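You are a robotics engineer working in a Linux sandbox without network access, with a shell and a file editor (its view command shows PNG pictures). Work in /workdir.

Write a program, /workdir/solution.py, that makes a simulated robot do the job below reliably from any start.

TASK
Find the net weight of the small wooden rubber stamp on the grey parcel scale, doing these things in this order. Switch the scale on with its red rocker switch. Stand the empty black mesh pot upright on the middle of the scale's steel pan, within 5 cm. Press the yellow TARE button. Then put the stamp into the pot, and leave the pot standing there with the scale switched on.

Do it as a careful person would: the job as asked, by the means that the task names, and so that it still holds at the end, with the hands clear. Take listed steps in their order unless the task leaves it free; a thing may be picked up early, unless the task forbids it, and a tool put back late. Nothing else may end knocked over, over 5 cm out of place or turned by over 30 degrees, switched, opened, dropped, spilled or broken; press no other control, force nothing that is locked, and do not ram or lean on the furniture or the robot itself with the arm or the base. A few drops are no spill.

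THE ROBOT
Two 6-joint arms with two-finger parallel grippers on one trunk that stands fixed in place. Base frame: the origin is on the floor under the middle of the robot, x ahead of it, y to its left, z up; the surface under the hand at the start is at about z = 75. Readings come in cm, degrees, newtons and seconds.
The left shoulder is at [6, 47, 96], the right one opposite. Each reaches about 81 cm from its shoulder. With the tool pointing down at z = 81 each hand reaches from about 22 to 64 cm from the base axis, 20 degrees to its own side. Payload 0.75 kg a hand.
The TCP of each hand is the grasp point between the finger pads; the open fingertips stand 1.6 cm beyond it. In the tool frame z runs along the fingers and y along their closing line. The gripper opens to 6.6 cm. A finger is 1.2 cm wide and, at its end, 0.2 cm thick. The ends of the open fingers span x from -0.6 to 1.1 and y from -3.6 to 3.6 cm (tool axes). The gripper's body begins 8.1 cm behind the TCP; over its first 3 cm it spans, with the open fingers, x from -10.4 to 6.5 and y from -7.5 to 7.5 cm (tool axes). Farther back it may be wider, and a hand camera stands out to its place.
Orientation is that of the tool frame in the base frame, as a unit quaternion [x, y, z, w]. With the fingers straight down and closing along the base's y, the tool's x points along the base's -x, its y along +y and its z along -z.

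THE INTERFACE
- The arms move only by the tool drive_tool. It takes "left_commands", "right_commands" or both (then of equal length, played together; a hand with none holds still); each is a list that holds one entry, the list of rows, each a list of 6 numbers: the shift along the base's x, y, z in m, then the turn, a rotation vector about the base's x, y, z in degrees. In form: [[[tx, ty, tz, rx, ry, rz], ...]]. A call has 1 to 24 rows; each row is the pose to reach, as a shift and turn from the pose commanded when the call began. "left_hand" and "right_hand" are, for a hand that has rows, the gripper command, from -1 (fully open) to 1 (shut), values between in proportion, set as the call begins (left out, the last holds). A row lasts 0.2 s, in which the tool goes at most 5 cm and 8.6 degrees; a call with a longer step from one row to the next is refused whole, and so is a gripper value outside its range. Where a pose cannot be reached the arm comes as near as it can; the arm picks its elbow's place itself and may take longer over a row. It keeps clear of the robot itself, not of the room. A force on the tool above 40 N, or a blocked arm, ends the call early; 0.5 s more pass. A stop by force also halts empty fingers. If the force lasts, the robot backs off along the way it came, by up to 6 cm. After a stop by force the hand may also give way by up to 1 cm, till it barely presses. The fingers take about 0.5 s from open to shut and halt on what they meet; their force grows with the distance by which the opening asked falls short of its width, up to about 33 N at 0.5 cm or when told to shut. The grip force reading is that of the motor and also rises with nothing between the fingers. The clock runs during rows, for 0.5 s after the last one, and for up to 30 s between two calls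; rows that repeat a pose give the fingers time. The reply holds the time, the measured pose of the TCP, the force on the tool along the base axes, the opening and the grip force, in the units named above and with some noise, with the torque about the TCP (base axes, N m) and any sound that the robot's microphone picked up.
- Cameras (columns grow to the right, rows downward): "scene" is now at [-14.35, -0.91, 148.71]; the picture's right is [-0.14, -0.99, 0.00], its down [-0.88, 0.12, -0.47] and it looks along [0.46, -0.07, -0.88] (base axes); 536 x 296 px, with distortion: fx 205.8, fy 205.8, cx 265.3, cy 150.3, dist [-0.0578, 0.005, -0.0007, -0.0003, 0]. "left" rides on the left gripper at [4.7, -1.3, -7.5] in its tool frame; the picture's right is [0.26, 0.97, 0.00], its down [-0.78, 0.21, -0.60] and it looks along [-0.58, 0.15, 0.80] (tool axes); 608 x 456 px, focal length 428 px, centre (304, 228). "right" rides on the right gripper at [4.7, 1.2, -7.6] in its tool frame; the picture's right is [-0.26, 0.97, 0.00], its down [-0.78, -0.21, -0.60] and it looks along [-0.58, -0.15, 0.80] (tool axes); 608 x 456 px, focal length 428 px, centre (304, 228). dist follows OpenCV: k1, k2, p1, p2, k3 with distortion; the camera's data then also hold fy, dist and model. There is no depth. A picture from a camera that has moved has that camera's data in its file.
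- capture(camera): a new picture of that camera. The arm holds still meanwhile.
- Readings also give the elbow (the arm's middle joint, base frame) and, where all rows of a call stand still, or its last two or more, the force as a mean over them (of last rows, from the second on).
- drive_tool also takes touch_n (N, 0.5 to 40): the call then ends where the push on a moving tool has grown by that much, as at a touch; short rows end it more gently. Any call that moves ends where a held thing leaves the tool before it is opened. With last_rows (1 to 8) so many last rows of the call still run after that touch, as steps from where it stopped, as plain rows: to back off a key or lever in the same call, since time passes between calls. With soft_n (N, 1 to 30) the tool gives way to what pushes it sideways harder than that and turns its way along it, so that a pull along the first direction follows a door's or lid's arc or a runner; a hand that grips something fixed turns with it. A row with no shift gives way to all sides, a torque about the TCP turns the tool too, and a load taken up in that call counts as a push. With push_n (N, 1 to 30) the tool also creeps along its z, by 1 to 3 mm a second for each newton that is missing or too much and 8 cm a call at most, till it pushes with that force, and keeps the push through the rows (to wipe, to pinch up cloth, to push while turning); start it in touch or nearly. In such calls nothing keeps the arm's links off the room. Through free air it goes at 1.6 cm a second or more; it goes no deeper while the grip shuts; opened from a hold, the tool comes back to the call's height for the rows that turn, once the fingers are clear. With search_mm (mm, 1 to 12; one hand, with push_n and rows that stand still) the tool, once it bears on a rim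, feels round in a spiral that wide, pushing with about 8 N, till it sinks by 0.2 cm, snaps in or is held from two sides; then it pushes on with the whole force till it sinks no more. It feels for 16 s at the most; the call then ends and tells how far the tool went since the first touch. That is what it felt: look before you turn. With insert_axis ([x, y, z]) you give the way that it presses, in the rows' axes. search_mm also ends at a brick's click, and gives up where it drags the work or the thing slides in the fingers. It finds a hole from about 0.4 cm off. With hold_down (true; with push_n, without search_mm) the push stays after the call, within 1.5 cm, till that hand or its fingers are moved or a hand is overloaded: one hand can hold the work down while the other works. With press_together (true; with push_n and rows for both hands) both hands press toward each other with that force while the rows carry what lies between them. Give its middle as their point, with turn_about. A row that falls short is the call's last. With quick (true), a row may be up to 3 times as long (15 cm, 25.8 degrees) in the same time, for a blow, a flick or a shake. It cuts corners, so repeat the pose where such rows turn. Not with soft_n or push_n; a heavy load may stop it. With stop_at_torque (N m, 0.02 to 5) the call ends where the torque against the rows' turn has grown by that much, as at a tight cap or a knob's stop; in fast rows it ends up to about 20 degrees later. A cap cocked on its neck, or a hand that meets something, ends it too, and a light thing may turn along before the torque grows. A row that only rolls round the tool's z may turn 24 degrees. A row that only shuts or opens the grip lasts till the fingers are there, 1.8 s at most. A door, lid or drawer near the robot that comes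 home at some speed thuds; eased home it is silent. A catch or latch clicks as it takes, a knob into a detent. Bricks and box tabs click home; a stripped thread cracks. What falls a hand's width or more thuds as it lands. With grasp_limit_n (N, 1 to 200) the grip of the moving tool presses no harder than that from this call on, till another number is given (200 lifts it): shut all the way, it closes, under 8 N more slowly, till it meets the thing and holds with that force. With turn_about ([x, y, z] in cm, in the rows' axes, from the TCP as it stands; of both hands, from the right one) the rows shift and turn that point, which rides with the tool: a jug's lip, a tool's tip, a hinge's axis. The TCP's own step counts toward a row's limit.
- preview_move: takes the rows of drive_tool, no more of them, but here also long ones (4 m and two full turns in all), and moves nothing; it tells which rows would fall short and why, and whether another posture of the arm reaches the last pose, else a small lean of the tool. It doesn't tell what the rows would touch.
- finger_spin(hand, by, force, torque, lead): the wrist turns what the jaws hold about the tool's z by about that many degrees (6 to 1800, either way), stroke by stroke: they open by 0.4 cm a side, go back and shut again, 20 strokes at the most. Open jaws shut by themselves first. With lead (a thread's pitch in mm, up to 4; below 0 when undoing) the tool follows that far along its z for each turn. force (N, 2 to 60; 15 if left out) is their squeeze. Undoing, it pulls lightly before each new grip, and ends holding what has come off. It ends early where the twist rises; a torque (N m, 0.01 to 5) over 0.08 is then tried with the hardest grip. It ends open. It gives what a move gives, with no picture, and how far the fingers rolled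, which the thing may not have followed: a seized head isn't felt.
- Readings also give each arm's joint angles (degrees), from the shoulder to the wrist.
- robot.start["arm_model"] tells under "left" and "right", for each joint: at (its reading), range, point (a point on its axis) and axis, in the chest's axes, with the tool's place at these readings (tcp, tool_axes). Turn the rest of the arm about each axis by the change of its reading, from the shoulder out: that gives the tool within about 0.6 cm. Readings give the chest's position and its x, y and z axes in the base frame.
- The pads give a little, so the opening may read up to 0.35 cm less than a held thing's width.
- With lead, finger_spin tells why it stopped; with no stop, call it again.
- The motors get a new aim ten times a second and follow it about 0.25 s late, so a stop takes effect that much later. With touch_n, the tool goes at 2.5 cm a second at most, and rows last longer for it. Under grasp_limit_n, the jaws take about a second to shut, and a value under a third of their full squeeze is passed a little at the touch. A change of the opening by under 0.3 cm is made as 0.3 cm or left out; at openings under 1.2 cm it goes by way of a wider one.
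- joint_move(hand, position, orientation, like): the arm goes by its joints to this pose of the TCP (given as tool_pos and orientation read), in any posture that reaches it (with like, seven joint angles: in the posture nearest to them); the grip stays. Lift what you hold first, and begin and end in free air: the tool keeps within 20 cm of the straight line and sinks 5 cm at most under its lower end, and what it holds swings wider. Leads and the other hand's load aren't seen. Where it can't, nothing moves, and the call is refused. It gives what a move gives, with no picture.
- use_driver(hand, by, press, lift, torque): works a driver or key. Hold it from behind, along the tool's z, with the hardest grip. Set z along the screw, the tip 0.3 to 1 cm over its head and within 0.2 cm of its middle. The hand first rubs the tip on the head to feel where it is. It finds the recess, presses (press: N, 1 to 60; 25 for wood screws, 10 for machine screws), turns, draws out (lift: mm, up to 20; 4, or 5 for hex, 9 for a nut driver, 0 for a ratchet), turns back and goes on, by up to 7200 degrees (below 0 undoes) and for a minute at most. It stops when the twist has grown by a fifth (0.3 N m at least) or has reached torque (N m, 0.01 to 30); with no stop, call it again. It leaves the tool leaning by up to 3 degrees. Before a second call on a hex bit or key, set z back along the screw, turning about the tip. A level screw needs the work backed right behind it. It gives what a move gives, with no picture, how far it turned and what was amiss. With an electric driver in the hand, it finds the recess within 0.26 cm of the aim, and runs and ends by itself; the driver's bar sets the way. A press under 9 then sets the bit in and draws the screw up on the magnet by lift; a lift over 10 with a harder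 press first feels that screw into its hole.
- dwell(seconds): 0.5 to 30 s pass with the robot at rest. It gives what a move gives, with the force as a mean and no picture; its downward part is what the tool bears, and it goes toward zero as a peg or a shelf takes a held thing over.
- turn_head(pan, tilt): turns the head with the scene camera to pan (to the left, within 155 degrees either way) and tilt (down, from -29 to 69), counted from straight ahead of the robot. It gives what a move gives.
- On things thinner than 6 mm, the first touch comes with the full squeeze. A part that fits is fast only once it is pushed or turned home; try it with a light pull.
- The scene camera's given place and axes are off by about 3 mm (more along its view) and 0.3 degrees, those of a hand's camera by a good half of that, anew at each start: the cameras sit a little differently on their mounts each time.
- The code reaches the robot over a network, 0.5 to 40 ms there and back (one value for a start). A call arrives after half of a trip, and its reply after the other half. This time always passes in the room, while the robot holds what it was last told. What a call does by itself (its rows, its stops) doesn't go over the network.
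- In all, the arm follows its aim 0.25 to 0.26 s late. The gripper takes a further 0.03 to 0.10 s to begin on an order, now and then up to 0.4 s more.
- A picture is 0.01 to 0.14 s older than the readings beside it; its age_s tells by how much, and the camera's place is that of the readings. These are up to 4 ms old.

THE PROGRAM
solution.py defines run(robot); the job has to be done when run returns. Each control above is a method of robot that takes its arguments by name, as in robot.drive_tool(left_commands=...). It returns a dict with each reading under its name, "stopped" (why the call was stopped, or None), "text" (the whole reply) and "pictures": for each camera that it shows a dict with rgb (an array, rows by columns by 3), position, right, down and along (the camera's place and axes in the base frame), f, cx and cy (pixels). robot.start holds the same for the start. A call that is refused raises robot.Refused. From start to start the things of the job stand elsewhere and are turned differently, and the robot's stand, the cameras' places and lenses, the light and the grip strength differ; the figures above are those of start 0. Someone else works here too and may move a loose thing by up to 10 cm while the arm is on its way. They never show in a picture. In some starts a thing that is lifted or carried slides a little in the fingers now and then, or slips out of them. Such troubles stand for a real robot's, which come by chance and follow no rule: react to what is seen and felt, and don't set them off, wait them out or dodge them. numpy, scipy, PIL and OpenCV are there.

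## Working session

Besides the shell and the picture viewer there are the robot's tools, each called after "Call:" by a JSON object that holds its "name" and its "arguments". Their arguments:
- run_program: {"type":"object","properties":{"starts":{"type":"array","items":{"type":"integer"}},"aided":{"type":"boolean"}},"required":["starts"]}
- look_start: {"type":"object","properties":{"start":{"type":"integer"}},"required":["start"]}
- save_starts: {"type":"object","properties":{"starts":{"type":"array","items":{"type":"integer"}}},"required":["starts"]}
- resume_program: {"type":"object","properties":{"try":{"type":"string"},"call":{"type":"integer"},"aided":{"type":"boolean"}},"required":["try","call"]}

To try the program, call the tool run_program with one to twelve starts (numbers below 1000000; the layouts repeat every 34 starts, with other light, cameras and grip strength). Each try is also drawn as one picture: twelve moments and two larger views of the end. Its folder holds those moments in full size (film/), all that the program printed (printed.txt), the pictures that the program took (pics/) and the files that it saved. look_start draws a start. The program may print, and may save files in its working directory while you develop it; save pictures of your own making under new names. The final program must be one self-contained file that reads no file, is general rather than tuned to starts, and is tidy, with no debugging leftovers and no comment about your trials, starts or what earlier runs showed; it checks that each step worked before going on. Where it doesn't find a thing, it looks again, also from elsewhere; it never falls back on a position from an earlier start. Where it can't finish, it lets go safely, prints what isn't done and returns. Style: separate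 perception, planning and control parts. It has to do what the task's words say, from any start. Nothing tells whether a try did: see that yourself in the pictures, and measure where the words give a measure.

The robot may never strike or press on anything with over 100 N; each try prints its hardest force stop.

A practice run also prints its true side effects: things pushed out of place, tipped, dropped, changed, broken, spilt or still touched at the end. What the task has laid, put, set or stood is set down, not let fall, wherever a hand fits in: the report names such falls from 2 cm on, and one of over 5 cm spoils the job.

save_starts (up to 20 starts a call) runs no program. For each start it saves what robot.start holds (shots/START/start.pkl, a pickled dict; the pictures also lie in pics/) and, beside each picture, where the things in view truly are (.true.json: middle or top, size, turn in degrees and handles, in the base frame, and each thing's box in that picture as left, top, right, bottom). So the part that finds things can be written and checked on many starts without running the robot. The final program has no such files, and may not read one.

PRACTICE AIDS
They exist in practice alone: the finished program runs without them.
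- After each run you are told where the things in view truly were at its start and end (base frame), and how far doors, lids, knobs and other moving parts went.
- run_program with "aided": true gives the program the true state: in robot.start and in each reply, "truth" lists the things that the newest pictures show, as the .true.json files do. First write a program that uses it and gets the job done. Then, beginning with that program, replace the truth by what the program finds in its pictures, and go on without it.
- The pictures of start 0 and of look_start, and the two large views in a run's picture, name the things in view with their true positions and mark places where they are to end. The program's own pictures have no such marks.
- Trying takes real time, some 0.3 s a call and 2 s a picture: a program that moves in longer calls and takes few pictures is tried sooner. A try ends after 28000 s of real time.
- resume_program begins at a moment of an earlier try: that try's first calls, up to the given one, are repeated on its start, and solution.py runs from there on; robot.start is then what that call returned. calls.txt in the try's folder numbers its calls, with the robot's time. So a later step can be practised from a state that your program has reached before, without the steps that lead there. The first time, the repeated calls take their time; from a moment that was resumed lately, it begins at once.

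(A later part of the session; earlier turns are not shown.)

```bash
            entry = plan_hold(hand.arm, held, pot.p + over_rim, hand.roll_sign)
            hand.move(entry.shifted(back * inward + 0.2 * back * UP), 0.15 + 0.2 * back, pivot=pot.p + over_rim)
            pot = self.look_at(hand, POT, pot, 2.5, hidden=hidden)[2]
            fit, held = self.held_pose(hand, STAMP, held, Doubt(0.2, 0.2, 3, 3))
        entry = plan_hold(hand.arm, held, pot.p + over_rim, hand.roll_sign)
        low, gap = plan_lowering(hand.arm, pot, entry, held, hand.opening)
        print("gap", gap, "lean", (low @ held).lean, "tilt", 180 - entry.lean, 180 - low.lean)
        hand.move(entry.shifted(UP * -3.0), 0.12, 0.7, pot.p + over_rim - 3 * UP)
        self.look_at(hand, POT, pot, 1.0, hidden=hidden)
        hand.move(low.shifted(UP * 1.5), 0.15, 0.8)
        self.look_at(hand, POT, pot, 1.0, hidden=hidden)
        hand.feel_down(low.shifted(UP * -(gap + 0.5)), lambda lag, push: lag > 0.3)
        print("foot over floor", (hand.tool @ held).p[2] - pot.p[2] - POT_FLOOR)
        hand.view()
        hand.grip(hand.opening + 0.6)
        hand.view()
        hand.rise(hand.tool.p[2] + 6.0)
        hand.grip(FULL_OPENING)
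        hand.view()
        print("display", self.read_scale())
        self.park()
        self.body.scene()


def run(robot):
    job = Job(robot)
    job.survey()
    job.switch_on()
    job.stand_pot()
    job.tare()
    job.put_stamp()
E
cat > dev/hook.py <<'E'


# ---- dev hook ----
import pickle as _pk, traceback as _tb, os as _os, time as _time
np.set_printoptions(precision=2,suppress=True,linewidth=200)
_LOG=[]; _N=[0]; _ROB=[None]; _TR=open('trace.txt','w')
def _t(*a): print(*a,file=_TR,flush=True)
_print=print
def print(*a,**k):
    _print(*a,**k)
    if 'file' not in k: _print('PRINT',*a,file=_TR,flush=True)
class _Rob:
    def __init__(s,r): s._r=r; s.start=r.start; s.Refused=r.Refused; s.n=0; s.truth={}
    def __getattr__(s,name):
        f=getattr(s._r,name)
        def g(**k):
            o=f(**k); s.n+=1
            oo=dict(o)
            if 'pictures' in oo: oo['pictures']={c:{a:b for a,b in p.items() if a!='rgb'} for c,p in oo['pictures'].items()}
            _LOG.append((name,k,oo))
            for q in o.get('truth') or []:
                if 'centre' in q or q['name']=='scale platter': s.truth[q['name']]=q
            if name=='drive_tool':
                h='left' if 'left_commands' in k else 'right'; rows=k[h+'_commands'][0]
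                ex=[l for l in o['text'].split('\n') if not l.startswith(('left_','right_','chest','head pan','time','left joints','right joints'))]
                _t(' #%d t=%.1f %s n=%d d=%s'%(s.n,o['time'],h[0],len(rows),np.array(rows[-1][:3])*100),'g=%.2f'%k[h+'_hand'] if h+'_hand' in k else '','->',o[h+'_tool_pos'],'F',o[h+'_wrist_force'],'op',o[h+'_opening'],o[h+'_grasp_force'],o['stopped'] or '',*ex)
            return o
        return g
def _overlay(view,shape,fit,tag):
    _N[0]+=1; name='fit%03d_%s'%(_N[0],shape[-1].name)
    im=np.clip(view.rgb,0,255).astype(np.uint8).copy(); im[view.blocked>0]=im[view.blocked>0]//2+np.uint8([40,0,0])
    for part,P,Nn in outline(view,shape,fit.pose,6):
        for u in view.project(fit.pose(P)):
            if abs(u).max()<5000: cv2.circle(im,tuple(int(round(a)) for a in u),1 if im.shape[0]>400 else 0,(255,0,255),-1)
    cv2.putText(im,'%s %s %.2f'%(name,tag,fit.score),(3,im.shape[0]-6),0,.5,(255,255,0),1)
    cv2.imwrite(name+'.jpg',im[...,::-1],[1,85])
    tr=_ROB[0].truth.get({'foot':'pen pot','knob':'rubber stamp','display':'scale platter'}.get(shape[-1].name))
    _t(name,tag,'#%d'%_ROB[0].n,'score %.2f'%fit.score,' '.join('%s %.2f/%.2f'%(k,fit.support[k],fit.visible[k]) for k in fit.support),'p',fit.pose.p,'lean %.1f'%fit.pose.lean,('true %s tilt %s'%(tr.get('centre',tr.get('top')),tr.get('tilt')) if tr else ''))
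    return name
_depth=[0]
def _wrap(fn,pick=lambda r:r):
    def g(view,shape,*a,**k):
        _depth[0]+=1
        try: r=fn(view,shape,*a,**k)
        finally: _depth[0]-=1
        if _depth[0]==0 and shape[-1].name in('foot','knob','display') and pick(r) is not None:
            name=_overlay(view,shape,pick(r),fn.__name__)
            pl=lambda x: ('Pose',x.p,x.R) if isinstance(x,Pose) else ('Doubt',x.across,x.up,x.yaw,x.aim) if isinstance(x,Doubt) else [pl(y) for y in x] if isinstance(x,list) else x
            _pk.dump(dict(fn=fn.__name__,rgb=view.rgb.astype(np.uint8),blocked=np.packbits(view.blocked),cam=pl(view.camera),pivot=view.pivot,focal=view.focal,centre=view.centre,dist=view.distortion,shape=shape[-1].name,args=[pl(x) for x in a],result=pl(pick(r).pose),score=pick(r).score),open(name+'.pkl','wb'))
        return r
    return g
fit_shape=_wrap(fit_shape); find_close=_wrap(find_close); find_far=_wrap(find_far,lambda r:r[0] if r else None)
for _n in ('find_held','find_lying'):
    if _n in globals(): globals()[_n]=_wrap(globals()[_n])
def _quiet(fn):
    def g(*a,**k):
        _depth[0]+=1
        try: return fn(*a,**k)
        finally: _depth[0]-=1
    return g
find_scale=_quiet(find_scale)
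_rd=read_display
def read_display(view,scale):
    r=_rd(view,scale); im,sh=display_image(view,scale); np.save('lcd%03d.npy'%_N[0],im); _t('LCD',repr(r),'shown %.2f'%sh); return r
_st=Hand.straighten
def _straighten(self,*a,**k):
    r=_st(self,*a,**k); _t('   -> p',r.p,'correction',turn_vector(self.correction),'tilt %.0f'%(180-self.tool.lean),'q',np.round(self.arm.joints(self.reading))); return r
Hand.straighten=_straighten
_si=Setback.__init__
def _sinit(self,*a):
    _t('SETBACK',*a); _si(self,*a)
Setback.__init__=_sinit
_run=run
def run(robot):
    _ROB[0]=_Rob(robot); t0=_time.process_time()
    try: _run(_ROB[0])
    except Exception:
        print(_tb.format_exc()[-900:])
    finally:
        _t('cpu %.0f'%(_time.process_time()-t0))
        _pk.dump(_LOG,open('calls.pkl','wb'))
E
cat > mk.sh <<'E'
#!/bin/sh
cd /workdir
if [ "$1" = final ]; then cat src/*.py > solution.py; else cat src/*.py dev/hook.py > solution.py; fi
python3 -c "import ast;ast.parse(open('solution.py').read())"
E
chmod +x mk.sh; ./mk.sh
cat > dev/c10.py <<'E'
from lib import *
import time
for k in range(24):
    s=startshots(k)['scene']; st=s['read']; T=s['truth']
    arms={h:Kinematics(st['arm_model'][h],Pose(np.array(st['chest position']),np.array(st['chest axes']).T)) for h in('left','right')}
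    w=World(75,truepose(T,'scale'),truepose(T,'pot'),truepose(T,'stamp')); t0=time.time(); o=f'{k} '
    def desc(h,tool,hs=(0,)): return '%s t%.0f r%.0f s%.1f c%.1f'%(h[0],180-tool.lean,arms[h].joints(tool)[5],sum(arms[h].strain(tool.shifted(UP*z)) for z in hs),w.crowding(tool,ign))
    ign=None
    h,ax=plan_press(arms,w,w.scale(ROCKER)); o+='sw '+desc(h,pressing_pose(w.scale(ROCKER),ax),(0,10))
    spot=plan_spot(arms,w.scale,'right','left'); o+=f' | spot {(spot-w.scale.p)[:2]}'
    grips = [lambda pot, axes, wall=wall: wall_grip(pot, axes, wall) for wall in (-1, 1)]
    ign='pot'; ax,g=plan_transfer(arms['right'],w,'pot',grips,POT_LOOKS,spot+2.5*UP); tool=g(w.pot,ax); held=tool.inverse@w.pot
    o+=' pot '+desc('right',tool,(0,11))+' / '+desc('right',plan_hold(arms['right'],held,spot+2.5*UP,np.sign(arms['right'].joints(tool)[5])))
    w.pot=Pose(spot,np.eye(3)); ign=None
    h,ax=plan_press(arms,w,w.scale(TARE)); o+=' | tare '+desc(h,pressing_pose(w.scale(TARE),ax),(0,10))
    ign='stamp'; ax,g=plan_transfer(arms['left'],w,'stamp',[knob_grip],STAMP_LOOKS,spot+10.8*UP); tool=g(w.stamp,ax); held=tool.inverse@w.stamp
    e=plan_hold(arms['left'],held,spot+10.8*UP,np.sign(arms['left'].joints(tool)[5]))
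    low,gap=plan_lowering(arms['left'],w.pot,e,held,2.5)
    o+=' | stamp '+desc('left',tool,(0,11))+' / '+desc('left',e)+' gap %.1f lean %.0f fall %.1f'%(gap,(low@held).lean,(low@held).p[2]-spot[2]-.4)
    print(o,'%.0fs'%(time.time()-t0))
E
python3 dev/c10.py
```

```text
0 sw l t9 r160 s0.0 c0.0 | spot [0. 0.] pot r t12 r162 s0.0 c0.0 / r t12 r153 s0.0 c0.0 | tare l t13 r-160 s0.0 c0.0 | stamp l t12 r-161 s0.0 c0.0 / l t12 r-154 s0.0 c0.0 gap 0.0 lean 4 fall 0.2 1s
1 sw r t25 r160 s0.1 c0.0 | spot [-1.  -1.5] pot r t24 r146 s0.0 c0.0 / r t24 r156 s0.1 c0.0 | tare r t13 r160 s0.0 c0.0 | stamp l t12 r-160 s0.0 c0.0 / l t12 r-156 s0.0 c0.0 gap 0.1 lean 4 fall 0.3 1s
2 sw l t9 r-140 s0.0 c0.0 | spot [0.  0.5] pot r t12 r-155 s0.0 c0.0 / r t12 r-153 s0.0 c0.0 | tare l t9 r-140 s0.0 c0.0 | stamp l t12 r-157 s0.0 c0.0 / l t12 r-155 s0.0 c0.0 gap 0.0 lean 4 fall 0.1 1s
3 sw l t9 r140 s0.0 c0.0 | spot [0. 0.] pot r t12 r-155 s0.0 c0.0 / r t12 r-155 s0.0 c0.0 | tare l t17 r-160 s0.0 c0.0 | stamp l t12 r-153 s0.0 c0.0 / l t12 r-156 s0.0 c0.0 gap 0.1 lean 4 fall 0.3 1s
4 sw l t9 r-140 s0.0 c0.0 | spot [ 0.  -0.5] pot r t12 r153 s0.0 c0.0 / r t12 r157 s0.0 c0.0 | tare l t5 r-120 s0.0 c0.0 | stamp l t12 r-153 s0.0 c0.0 / l t12 r-154 s0.0 c0.0 gap 0.0 lean 4 fall 0.2 1s
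5 sw r t21 r160 s0.0 c0.0 | spot [-2.5  1.5] pot r t18 r156 s0.0 c0.0 / r t18 r156 s0.0 c0.0 | tare r t9 r140 s0.0 c0.0 | stamp l t21 r-153 s0.0 c0.0 / l t21 r-155 s0.0 c0.0 gap 0.1 lean 8 fall 0.6 1s
6 sw l t9 r-160 s0.0 c0.0 | spot [-2.5  1.5] pot r t27 r142 s0.0 c0.0 / r t27 r153 s0.0 c0.0 | tare l t9 r-160 s0.0 c0.0 | stamp l t36 r-53 s0.0 c0.0 / l t36 r-157 s0.0 c0.0 gap 1.1 lean 8 fall 1.5 1s
7 sw l t9 r-160 s0.0 c0.0 | spot [-1.5  2. ] pot r t12 r-160 s0.0 c0.0 / r t12 r-154 s0.0 c0.0 | tare l t9 r-160 s0.0 c0.0 | stamp l t18 r-161 s0.0 c0.0 / l t18 r-154 s0.0 c0.0 gap 0.0 lean 8 fall 0.5 1s
8 sw l t9 r-160 s0.0 c0.0 | spot [-1.5  2.5] pot r t12 r-156 s0.0 c0.0 / r t12 r-154 s0.0 c0.0 | tare l t9 r-160 s0.0 c0.0 | stamp l t18 r-157 s0.0 c0.0 / l t18 r-155 s0.0 c0.0 gap 0.0 lean 8 fall 0.3 1s
9 sw l t9 r-140 s0.0 c0.0 | spot [-1.   0.5] pot r t15 r160 s0.0 c0.0 / r t15 r154 s0.0 c0.0 | tare l t9 r-140 s0.0 c0.0 | stamp l t15 r-157 s0.0 c0.0 / l t15 r-153 s0.0 c0.0 gap 0.0 lean 6 fall 0.3 1s
10 sw l t13 r160 s0.0 c0.0 | spot [-1.  0.] pot r t18 r159 s0.0 c0.0 / r t18 r154 s0.0 c0.0 | tare l t25 r-160 s0.0 c0.0 | stamp l t12 r-156 s0.0 c0.0 / l t12 r-159 s0.0 c0.0 gap 0.1 lean 4 fall 0.3 1s
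11 sw r t9 r140 s0.0 c0.0 | spot [-0.5 -0.5] pot r t21 r155 s0.0 c0.0 / r t21 r153 s0.0 c0.0 | tare r t9 r140 s0.0 c0.0 | stamp l t12 r-158 s0.0 c0.0 / l t12 r-157 s0.0 c0.0 gap 0.0 lean 4 fall 0.2 1s
12 sw l t9 r-140 s0.0 c0.0 | spot [-3.  0.] pot r t39 r99 s0.0 c0.0 / r t39 r157 s0.0 c0.0 | tare l t9 r-140 s0.0 c0.0 | stamp l t30 r-89 s0.0 c0.0 / l t30 r-157 s0.0 c0.0 gap 1.1 lean 6 fall 1.3 1s
13 sw r t9 r-140 s0.0 c0.0 | spot [-1.5 -2.5] pot r t36 r84 s0.0 c0.0 / r t36 r153 s0.0 c0.0 | tare r t5 r-120 s0.0 c0.0 | stamp l t12 r-155 s0.0 c0.0 / l t12 r-154 s0.0 c0.0 gap 0.1 lean 4 fall 0.3 1s
14 sw r t5 r-120 s0.0 c0.0 | spot [0. 0.] pot r t12 r153 s0.0 c0.0 / r t12 r153 s0.0 c0.0 | tare r t5 r-120 s0.0 c0.0 | stamp l t12 r-160 s0.0 c0.0 / l t12 r-156 s0.0 c0.0 gap 0.1 lean 4 fall 0.3 1s
15 sw r t9 r-160 s0.0 c0.0 | spot [-2.5  1.5] pot r t33 r67 s0.0 c0.0 / r t33 r158 s0.0 c0.0 | tare r t9 r-160 s0.0 c0.0 | stamp l t36 r-63 s0.0 c0.0 / l t36 r-156 s0.0 c0.0 gap 1.4 lean 6 fall 1.6 1s
16 sw r t9 r-140 s0.0 c0.0 | spot [-2.5  1.5] pot r t15 r149 s0.0 c0.0 / r t15 r153 s0.0 c0.0 | tare r t5 r-120 s0.0 c0.0 | stamp l t30 r-93 s0.0 c0.0 / l t30 r-157 s0.0 c0.0 gap 0.6 lean 8 fall 1.1 1s
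17 sw r t9 r-140 s0.0 c0.0 | spot [-2.5  1. ] pot r t27 r141 s0.0 c0.0 / r t27 r153 s0.0 c0.0 | tare r t9 r-140 s0.0 c0.0 | stamp l t21 r-155 s0.0 c0.0 / l t21 r-158 s0.0 c0.0 gap 0.0 lean 8 fall 0.4 1s
18 sw r t9 r-140 s0.0 c0.0 | spot [-1.5 -1.5] pot r t30 r138 s0.0 c0.0 / r t30 r158 s0.0 c0.0 | tare r t9 r-140 s0.0 c0.0 | stamp l t12 r-156 s0.0 c0.0 / l t12 r-155 s0.0 c0.0 gap 0.1 lean 4 fall 0.3 1s
19 sw l t13 r160 s0.0 c0.0 | spot [-0.5  0.5] pot r t12 r-158 s0.0 c0.0 / r t12 r-157 s0.0 c0.0 | tare l t21 r-160 s0.0 c0.0 | stamp l t12 r-152 s0.0 c0.0 / l t12 r-154 s0.0 c0.0 gap 0.0 lean 4 fall 0.2 1s
20 sw l t21 r160 s0.0 c0.0 | spot [-2.5  1.5] pot r t27 r141 s0.0 c0.0 / r t27 r156 s0.0 c0.0 | tare l t33 r-100 s0.0 c0.1 | stamp l t27 r-89 s0.0 c0.0 / l t27 r-159 s0.0 c0.0 gap 0.4 lean 8 fall 0.8 1s
21 sw r t21 r160 s0.0 c0.0 | spot [-1.   1.5] pot r t12 r-151 s0.0 c0.0 / r t12 r-153 s0.0 c0.0 | tare r t9 r160 s0.0 c0.0 | stamp l t15 r-161 s0.0 c0.0 / l t15 r-156 s0.0 c0.0 gap 0.0 lean 6 fall 0.3 1s
22 sw r t5 r-140 s0.0 c0.0 | spot [-2.5  0. ] pot r t27 r116 s0.0 c0.0 / r t27 r153 s0.0 c0.0 | tare r t9 r-140 s0.0 c0.0 | stamp l t15 r158 s0.0 c0.0 / l t15 r162 s0.0 c0.0 gap 0.0 lean 6 fall 0.3 1s
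23 sw r t37 r120 s0.0 c0.0 | spot [-1.5 -1.5] pot r t33 r86 s0.0 c0.0 / r t33 r154 s0.0 c0.0 | tare r t21 r160 s0.0 c0.0 | stamp l t12 r-154 s0.0 c0.0 / l t12 r-153 s0.0 c0.0 gap 0.0 lean 6 fall 0.3 1s
```

```bash
cd /workdir && cat mk.sh && wc -l src/*.py dev/*.py && cat src/a_head.py src/b_shapes.py
```

```text
#!/bin/sh
cd /workdir
if [ "$1" = final ]; then cat src/*.py > solution.py; else cat src/*.py dev/hook.py > solution.py; fi
python3 -c "import ast;ast.parse(open('solution.py').read())"
   78 src/a_head.py
   79 src/b_shapes.py
  266 src/c_vision.py
  258 src/d_plan.py
  186 src/e_hand.py
  184 src/f_job.py
   26 dev/c1.py
   20 dev/c10.py
   30 dev/c2.py
   21 dev/c3.py
   13 dev/c4.py
   56 dev/c5.py
   39 dev/c6.py
   33 dev/c7.py
   19 dev/c8.py
   11 dev/c9.py
   48 dev/e1.py
   47 dev/e2.py
   27 dev/e3.py
   81 dev/hook.py
   36 dev/lib.py
   12 dev/mont.py
   16 dev/util.py
   37 dev/xlib.py
 1623 total
"""Weigh a rubber stamp in a tared pot on a parcel scale.

Lengths are in cm and angles in degrees unless a name says otherwise. The file has four parts:
the shapes of the things, perception, planning and control.
"""
from dataclasses import dataclass
from itertools import product

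import cv2
import numpy as np
from scipy.spatial.transform import Rotation

UP = np.array([0.0, 0.0, 1.0])


def turn(vector):
    """The rotation matrix of a rotation vector in degrees."""
    return Rotation.from_rotvec(np.asarray(vector, float), degrees=True).as_matrix()


def turn_vector(matrix):
    return Rotation.from_matrix(matrix).as_rotvec(degrees=True)


def unit(vector):
    return vector / (np.linalg.norm(vector, axis=-1, keepdims=True) + 1e-12)


def flat(vector):
    return np.asarray(vector, float) * (1.0, 1.0, 0.0)


def heading(vector):
    return np.degrees(np.arctan2(vector[1], vector[0]))


def angle_between(a, b):
    return np.degrees(np.arccos(np.clip(unit(a) @ unit(b), -1.0, 1.0)))


def turn_onto(a, b):
    """The shortest turn, as a rotation vector, that takes one direction to another."""
    return unit(np.cross(a, b)) * angle_between(a, b)


def wrapped(angle):
    return (angle + 180.0) % 360.0 - 180.0


@dataclass(frozen=True)
class Pose:
    """A frame: its origin and its axes (the columns of R) in the frame above it."""
    p: np.ndarray
    R: np.ndarray

    def __call__(self, points):
        return np.asarray(points, float) @ self.R.T + self.p

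    def __matmul__(self, other):
        return Pose(self(other.p), self.R @ other.R)

    @property
    def inverse(self):
        return Pose(-self.p @ self.R, self.R.T)

    @property
    def lean(self):
        return angle_between(self.R[:, 2], UP)

    def shifted(self, shift):
        return Pose(self.p + shift, self.R)

    def turned(self, vector, about=None):
        about = self.p if about is None else about
        R = turn(vector)
        return Pose(about + R @ (self.p - about), R @ self.R)


# ---------------------------------------------------------------------------------------------
# Shapes: each thing is a few convex parts in its own frame
# ---------------------------------------------------------------------------------------------

# Colour mixes (red, green, blue) in which a part is brighter than what lies around it.
CHANNELS = {
    "light": (0.33, 0.34, 0.33),
    "dark": (0.0, -0.5, -0.5),
    "steel": (0.8, 0.0, 0.2),
    "red": (1.0, -0.5, -0.5),
    "yellow": (0.5, 0.5, -1.0),
    "wood": (0.7, 0.0, -0.7),
}


@dataclass(frozen=True)
class Part:
    name: str
    corners: np.ndarray
    channel: str = None  # None: the part only hides others
    weight: float = 1.0
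    solid: bool = True


def box(xs, ys, zs):
    return np.array(list(product(xs, ys, zs)), float)


def lathe(*profile, sides=36):
    """The corners of a round body, from its (radius, height) profile."""
    angles = np.arange(sides) * 2 * np.pi / sides
    return np.array([(r * np.cos(a), r * np.sin(a), z) for r, z in profile for a in angles])


def finger(side, opening):
    """A finger's wedge in the tool frame."""
    tip = box((-0.12, 0.87), (0.0, 0.18), (1.6,))
    root = box((-2.05, 1.97), (0.52, 2.59), (-3.9,))
    return (np.vstack([tip, root]) + (0.0, opening / 2, 0.0)) * (1.0, side, 1.0)


def finger_root(side, opening):
    return (box((-2.8, 2.7), (0.5, 5.0), (-4.0, -6.2)) + (0.0, opening / 2, 0.0)) * (1.0, side, 1.0)


FINGERTIP = np.array([0.3, 0.0, 1.6])

# The scale: the origin is the middle of the pan's top, the control panel lies toward -y.
PAN_HEIGHT = 5.8
PAN_HALF = np.array([18.8, 13.3])
ROCKER = np.array([12.7, -16.35, -0.85])
TARE = np.array([6.25, -16.35, -1.0])
DISPLAY = box((-7.47, 2.55), (-17.97, -14.74), (-1.46,))
HOUSING = box((-19.0, 19.0), (-19.6, 13.4), (-PAN_HEIGHT, -1.5))
PAN = Part("pan", box((-PAN_HALF[0], PAN_HALF[0]), (-PAN_HALF[1], PAN_HALF[1]), (0.0,)), "steel", 0.3)


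def scale_shape(switched_on):
    rocker = box((-1.38, 1.38), (-0.78, 0.78), (0.0, -0.35)) @ turn((0, 8 if switched_on else -8, 0)).T
    return (PAN,
            Part("rocker", ROCKER + rocker, "red"),
            Part("tare", TARE + box((-1.4, 1.4), (-1.0, 1.0), (0.0, -0.15)), "yellow"),
            Part("display", DISPLAY, "light"))


# The pot and the stamp: the origin is the middle of the foot.
POT_HEIGHT, POT_RADIUS, POT_FLOOR = 9.8, 4.0, 0.4
POT = (
    Part("rim", lathe((POT_RADIUS, POT_HEIGHT), (POT_RADIUS, 9.3)), "dark", solid=False),
    Part("foot", lathe((3.88, 0.0), (3.88, 1.05)), "dark", 0.7),
)
KNOB_HEIGHT, KNOB_RADIUS = 6.2, 1.3
STAMP = (
    Part("block", box((-2.9, 2.9), (-1.25, 1.25), (0.4, 1.9)), "wood"),
    Part("neck", lathe((0.8, 1.9), (0.6, 4.25), sides=12)),
    Part("knob", lathe((0.63, 4.25), (KNOB_RADIUS, KNOB_HEIGHT), (1.16, 7.1), (0.55, 7.45), sides=24), "dark"),
)
```

```bash
cd /workdir && cat src/c_vision.py
```

```text
# ---------------------------------------------------------------------------------------------
# Perception
# ---------------------------------------------------------------------------------------------

class View:
    """A picture, its camera's pose, and the pixels that show the robot or what it holds."""

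    def __init__(self, picture, camera=None, pivot=None):
        self.rgb = np.asarray(picture["rgb"], np.float32)
        self.camera = camera or camera_pose(picture)
        self.pivot = self.camera.p if pivot is None else pivot  # the camera's errors turn about it
        self.focal = np.array([picture["f"], picture.get("fy", picture["f"])])
        self.centre = np.array([picture["cx"], picture["cy"]]) - 0.5
        self.distortion = picture.get("dist")
        self.blocked = np.ones(self.rgb.shape[:2], np.uint8)
        self.blocked[3:-3, 3:-3] = 0
        self._images = {}

    def project(self, points):
        q = self.camera.inverse(points)
        xy = q[..., :2] / np.maximum(q[..., 2:], 0.3)
        if self.distortion is not None:
            k1, k2, p1, p2, k3 = self.distortion
            r2 = np.minimum((xy ** 2).sum(-1, keepdims=True), 3.0)
            skew = 2 * (xy @ (p2, p1))[..., None]
            xy = xy * (1 + r2 * (k1 + r2 * (k2 + r2 * k3)) + skew) + r2 * (p2, p1)
        return xy * self.focal + self.centre

    def pixel_size(self, point):
        return max(self.camera.inverse(point)[2], 1.0) / self.focal[0]

    def block(self, corners, margin):
        """Leave out the pixels of a convex body and so many pixels around it."""
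        hull = cv2.convexHull(np.round(self.project(corners)).astype(np.int32))
        cv2.fillConvexPoly(self.blocked, hull, 1)
        cv2.polylines(self.blocked, [hull], True, 1, 2 * margin + 1)

    def pixels(self, uv):
        """The rows and columns of points, held within the picture."""
        height, width = self.blocked.shape
        return (np.clip(uv[..., 1] + 0.5, 0, height - 1).astype(int),
                np.clip(uv[..., 0] + 0.5, 0, width - 1).astype(int))

    def shows(self, uv):
        return self.blocked[self.pixels(uv)] == 0

    def image(self, channel, blur):
        if (channel, blur) not in self._images:
            mixed = self.rgb @ np.float32(CHANNELS[channel])
            self._images[channel, blur] = cv2.GaussianBlur(mixed, (0, 0), blur)
        return self._images[channel, blur]

    def slopes(self, channel, blur):
        """Where a channel falls: vectors of length near 1 at clear edges, and near 0 elsewhere."""
        rows, columns = np.gradient(self.image(channel, blur))
        fall = -np.dstack([columns, rows]) * (2.5 * blur)
        fall /= np.linalg.norm(fall, axis=2, keepdims=True) + 15.0
        return fall * (self.blocked == 0)[..., None]


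def camera_pose(picture):
    axes = np.array([picture["right"], picture["down"], picture["along"]], float).T
    return Pose(np.array(picture["position"], float), Rotation.from_matrix(axes).as_matrix())


def sample(image, uv):
    return cv2.remap(image, uv.astype(np.float32), None, cv2.INTER_LINEAR, borderMode=cv2.BORDER_REPLICATE)


def outline(view, shape, pose, spacing):
    """Per part, points on its silhouette (in the thing's frame) and their outward picture normals."""
    hulls = []
    for part in shape:
        uv = view.project(pose(part.corners)).astype(np.float32)
        order = cv2.convexHull(uv, returnPoints=False)[:, 0]
        hulls.append((part, part.corners[order], uv[order], pose(part.corners)[:, 2].mean()))
    for part, corners, uv, height in hulls:
        if part.channel is None or len(corners) < 3:
            continue
        ends = np.concatenate([[0.0], np.cumsum(np.linalg.norm(np.roll(uv, -1, 0) - uv, axis=1))])
        count = int(np.clip(ends[-1] / spacing, 20, 300))
        along = (np.arange(count) + 0.5) * ends[-1] / count
        side = np.clip(np.searchsorted(ends, along) - 1, 0, len(corners) - 1)
        share = (along - ends[side]) / (ends[side + 1] - ends[side] + 1e-9)
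        step = (np.roll(corners, -1, 0) - corners)[side]
        points = corners[side] + share[:, None] * step
        at = view.project(pose(points))
        tangents = unit(view.project(pose(points + 0.05 * unit(step))) - at)
        normals = tangents[:, ::-1] * (1.0, -1.0)
        seen = np.ones(count, bool)
        for other, _, hull, other_height in hulls:
            if other.solid and other_height > height + 0.2:
                seen &= [cv2.pointPolygonTest(hull, (float(u), float(v)), True) < -1 for u, v in at]
        yield part, points[seen], normals[seen]


def nearest_edges(view, channel, uv, normals, span):
    """How far along each normal the channel falls most sharply, and by how much it falls there."""
    blur = 0.8 if span <= 5 else 1.5
    offsets = np.arange(-span - 2, span + 2.1, 0.5)
    lines = uv[:, None] + offsets[:, None] * normals[:, None]
    tangents = (normals[:, ::-1] * (1.0, -1.0))[:, None]
    profile = sum(sample(view.image(channel, blur), lines + k * tangents) for k in (-1.5, 0.0, 1.5)) / 3
    fall = (profile[:, :-4] - profile[:, 4:]) * 1.5 * blur * view.shows(lines)[:, 2:-2]
    offsets = offsets[2:-2]
    peaks = (fall[:, 1:-1] >= fall[:, :-2]) & (fall[:, 1:-1] > fall[:, 2:])
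    best = 1 + np.argmax(fall[:, 1:-1] * peaks * np.exp(-0.7 * (offsets[1:-1] / span) ** 2), axis=1)
    before, top, after = (fall[np.arange(len(uv)), best + k] for k in (-1, 0, 1))
    between = np.clip(0.5 * (before - after) / np.minimum(before - 2 * top + after, -1e-6), -0.5, 0.5)
    return offsets[best] + 0.5 * between, top * peaks[np.arange(len(uv)), best - 1]


@dataclass(frozen=True)
class Doubt:
    """How far a guessed pose may be off: across, up, in its yaw, and by a turn about the view's pivot."""
    across: float
    up: float
    yaw: float
    aim: float = 0.0


@dataclass(frozen=True)
class Fit:
    pose: Pose
    support: dict  # per part, the share of its visible outline that lies on an edge
    visible: dict  # per part, the share of its outline that is in view
    score: float  # the mean support of the parts, each counted as far as it is in view


def fit_shape(view, shape, guess, doubt, spans=(12, 8, 4, 2.5, 2.5), spacing=5.0):
    """Move a shape from a guessed pose till its outline lies on the picture's edges."""
    sigma = np.array([doubt.across, doubt.across, doubt.up, doubt.yaw] + 3 * [doubt.aim])

    def pose_at(x):
        x = x * sigma
        return guess.turned(x[3] * UP).shifted(x[:3]).turned(x[4:], view.pivot)

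    def edges(pose, span):
        for part, points, normals in outline(view, shape, pose, spacing):
            uv = view.project(pose(points))
            shown = view.shows(uv)
            offsets, falls = np.zeros((2, 0))
            if shown.any():
                offsets, falls = nearest_edges(view, part.channel, uv[shown], normals[shown], span)
            yield part, points[shown], normals[shown], uv[shown], offsets, falls, shown.sum() / max(len(uv), 1)

    x = np.zeros(7)
    for span in spans:
        found = [(points, normals, (uv * normals).sum(1) + offsets, part.weight * np.clip(falls / 20 - 0.2, 0, 1))
                 for part, points, normals, uv, offsets, falls, _ in edges(pose_at(x), span)]
        points, normals, targets, weights = (np.concatenate(column) for column in zip(*found))

        def misses(x):
            return (view.project(pose_at(x)(points)) * normals).sum(1) - targets

        slopes = np.array([(misses(x + 0.01 * e) - misses(x)) / 0.01 for e in np.eye(7)])
        for tolerance in (span, span / 2, span / 4, span / 4):
            miss = misses(x)
            w = 0.3 * weights / (1 + (miss / max(tolerance, 0.8)) ** 2) ** 2 / max(1.0, span / 3) ** 2
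            x = x - np.linalg.solve((slopes * w) @ slopes.T + np.eye(7), (slopes * w) @ miss + x)

    support, visible, counts = {}, {}, {}
    for part, _, _, _, offsets, falls, share in edges(pose_at(x), 3):
        support[part.name] = np.sum((abs(offsets) < 1.5) & (falls > 8)) / max(len(falls), 1)
        visible[part.name] = share
        counts[part.name] = part.weight * min(1.0, 2.5 * share)
    score = sum(support[name] * counts[name] for name in counts) / max(sum(counts.values()), 1.2)
    return Fit(pose_at(x), support, visible, score)


def focus(shape):
    """The middle of a shape's main parts."""
    return np.mean([part.corners.mean(0) for part in shape if part.weight == 1.0] or [np.zeros(3)], axis=0)


def likely_poses(view, shape, guesses, radius, blur, count):
    """Slide each guess over a level square; return the poses whose outlines best follow the picture's slopes."""
    step = 1.3 * blur * view.pixel_size(guesses[0](focus(shape)))
    ticks = np.arange(-radius, radius + 1e-6, step)
    shifts = box(ticks, ticks, (0.0,))
    slopes = {part.channel: view.slopes(part.channel, blur) for part in shape if part.channel}
    scores = np.zeros((len(guesses), len(shifts)))
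    for score, guess in zip(scores, guesses):
        for part, points, normals in outline(view, shape, guess, 10.0 * blur):
            if len(points):
                uv = view.project(guess(points) + shifts[:, None])
                score += part.weight * (slopes[part.channel][view.pixels(uv)] * normals).sum(2).mean(1)
    best, which = scores.max(0), scores.argmax(0)
    poses = []
    for _ in range(count):
        k = best.argmax()
        poses.append(guesses[which[k]].shifted(shifts[k]))
        best[np.linalg.norm(shifts - shifts[k], axis=1) < 4 * step] = -np.inf
    return poses


def best_fit(view, shape, guesses, doubt, **options):
    return max((fit_shape(view, shape, guess, doubt, **options) for guess in guesses), key=lambda fit: fit.score)


def find_close(view, shape, guess, radius, yaws=(0,)):
    """A thing in a hand camera's picture, within a radius of a guess that the hand's sag may have tilted."""
    middle = guess(focus(shape))
    leans = [np.zeros(3)] + [turn(UP * a) @ (4.0, 0, 0) for a in range(0, 360, 72)]
    guesses = [guess.turned(UP * yaw, middle).turned(lean, middle).shifted(UP * height)
               for yaw in yaws for lean in (leans if len(yaws) == 1 else leans[:1]) for height in (0, -1.2, 1.2)]
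    starts = [guess] + likely_poses(view, shape, guesses, radius, 2.5, 3)
    return best_fit(view, shape, starts, Doubt(1.5, 1.5, 8.0, 3.5))


def find_mount(picture, mount, opening):
    """A hand camera's pose in the tool frame, trued by where the fingers show in its picture."""
    view = View(picture, mount)
    view.blocked[int(0.72 * len(view.blocked)):] = 1
    fingers = [Part(str(side), finger(side, opening), "dark", solid=False) for side in (-1, 1)]
    fit = fit_shape(view, fingers, Pose(np.zeros(3), np.eye(3)), Doubt(0.2, 0.2, 0.2), (20, 14, 8, 4, 2.5), 4.0)
    return fit.pose.inverse @ mount if fit.score > 0.7 else mount


def contrast(view, part, pose):
    """How much a flat part of the panel stands out from the panel at its two ends."""
    middle, image = part.corners.mean(0), view.image(part.channel, 0.6)
    inside = middle + 0.4 * (part.corners - middle)
    beside = middle + box((-1, 1), (0,), (0,)) * (np.ptp(part.corners[:, 0]) / 2 + 1.0)
    return sample(image, view.project(pose(inside))[None]).mean() - sample(image, view.project(pose(beside))[None]).mean()


def find_scale(view, middle, radius):
    """The scale in a picture of the scene camera, or None."""
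    guesses = [Pose(middle + PAN_HEIGHT * UP, turn(UP * yaw)) for yaw in range(0, 180, 4)]
    for start in likely_poses(view, [PAN], guesses, radius, 1.5, 3):
        fit = fit_shape(view, [PAN], start, Doubt(2.0, 0.3, 4.0), (5, 3, 2), 3.0)
        ways = fit.pose, fit.pose.turned(180 * UP)
        marks = [np.sum(np.clip([contrast(view, part, pose) for part in scale_shape(False)[1:]], -20, 40))
                 for pose in ways]
        if fit.support["pan"] > 0.7 and max(marks) > 55 and np.ptp(marks) > 25:
            return ways[int(np.argmax(marks))]
    return None


def find_far(view, shape, guesses, radius):
    """A small thing in a picture of the scene camera: the fits near a list of guesses, best first."""
    starts = [pose for group in guesses for pose in likely_poses(view, shape, group, radius, 0.8, 2)]
    fits = [fit_shape(view, shape, start, Doubt(0.7, 0.1, 15.0), (2, 2), 1.5) for start in starts]
    return sorted(fits, key=lambda fit: -fit.score)


def display_image(view, scale):
    """The display seen square on, 20 pixels a cm; and the share of it that is in view."""
    (left, low, z), (right, high, _) = DISPLAY.min(0), DISPLAY.max(0)
    x, y = np.meshgrid(np.arange(left + 0.2, right - 0.2, 0.05), np.arange(high - 0.15, low + 0.15, -0.05))
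    uv = view.project(scale(np.dstack([x, y, np.full_like(x, z)])))
    return sample(view.image("light", 0.5), uv), view.shows(uv).mean()


def read_display(view, scale):
    image, shown = display_image(view, scale)
    if shown < 0.97:
        return None
    ground = cv2.morphologyEx(image, cv2.MORPH_CLOSE, np.ones((15, 15), np.uint8))
    ink = (image < 0.72 * ground).astype(np.uint8)
    _, _, stats, _ = cv2.connectedComponentsWithStats(ink)
    marks = [s for s in stats[1:] if s[cv2.CC_STAT_HEIGHT] > 20]
    return "" if not marks else "0" if len(marks) == 2 else "5" * (len(marks) - 1)
```

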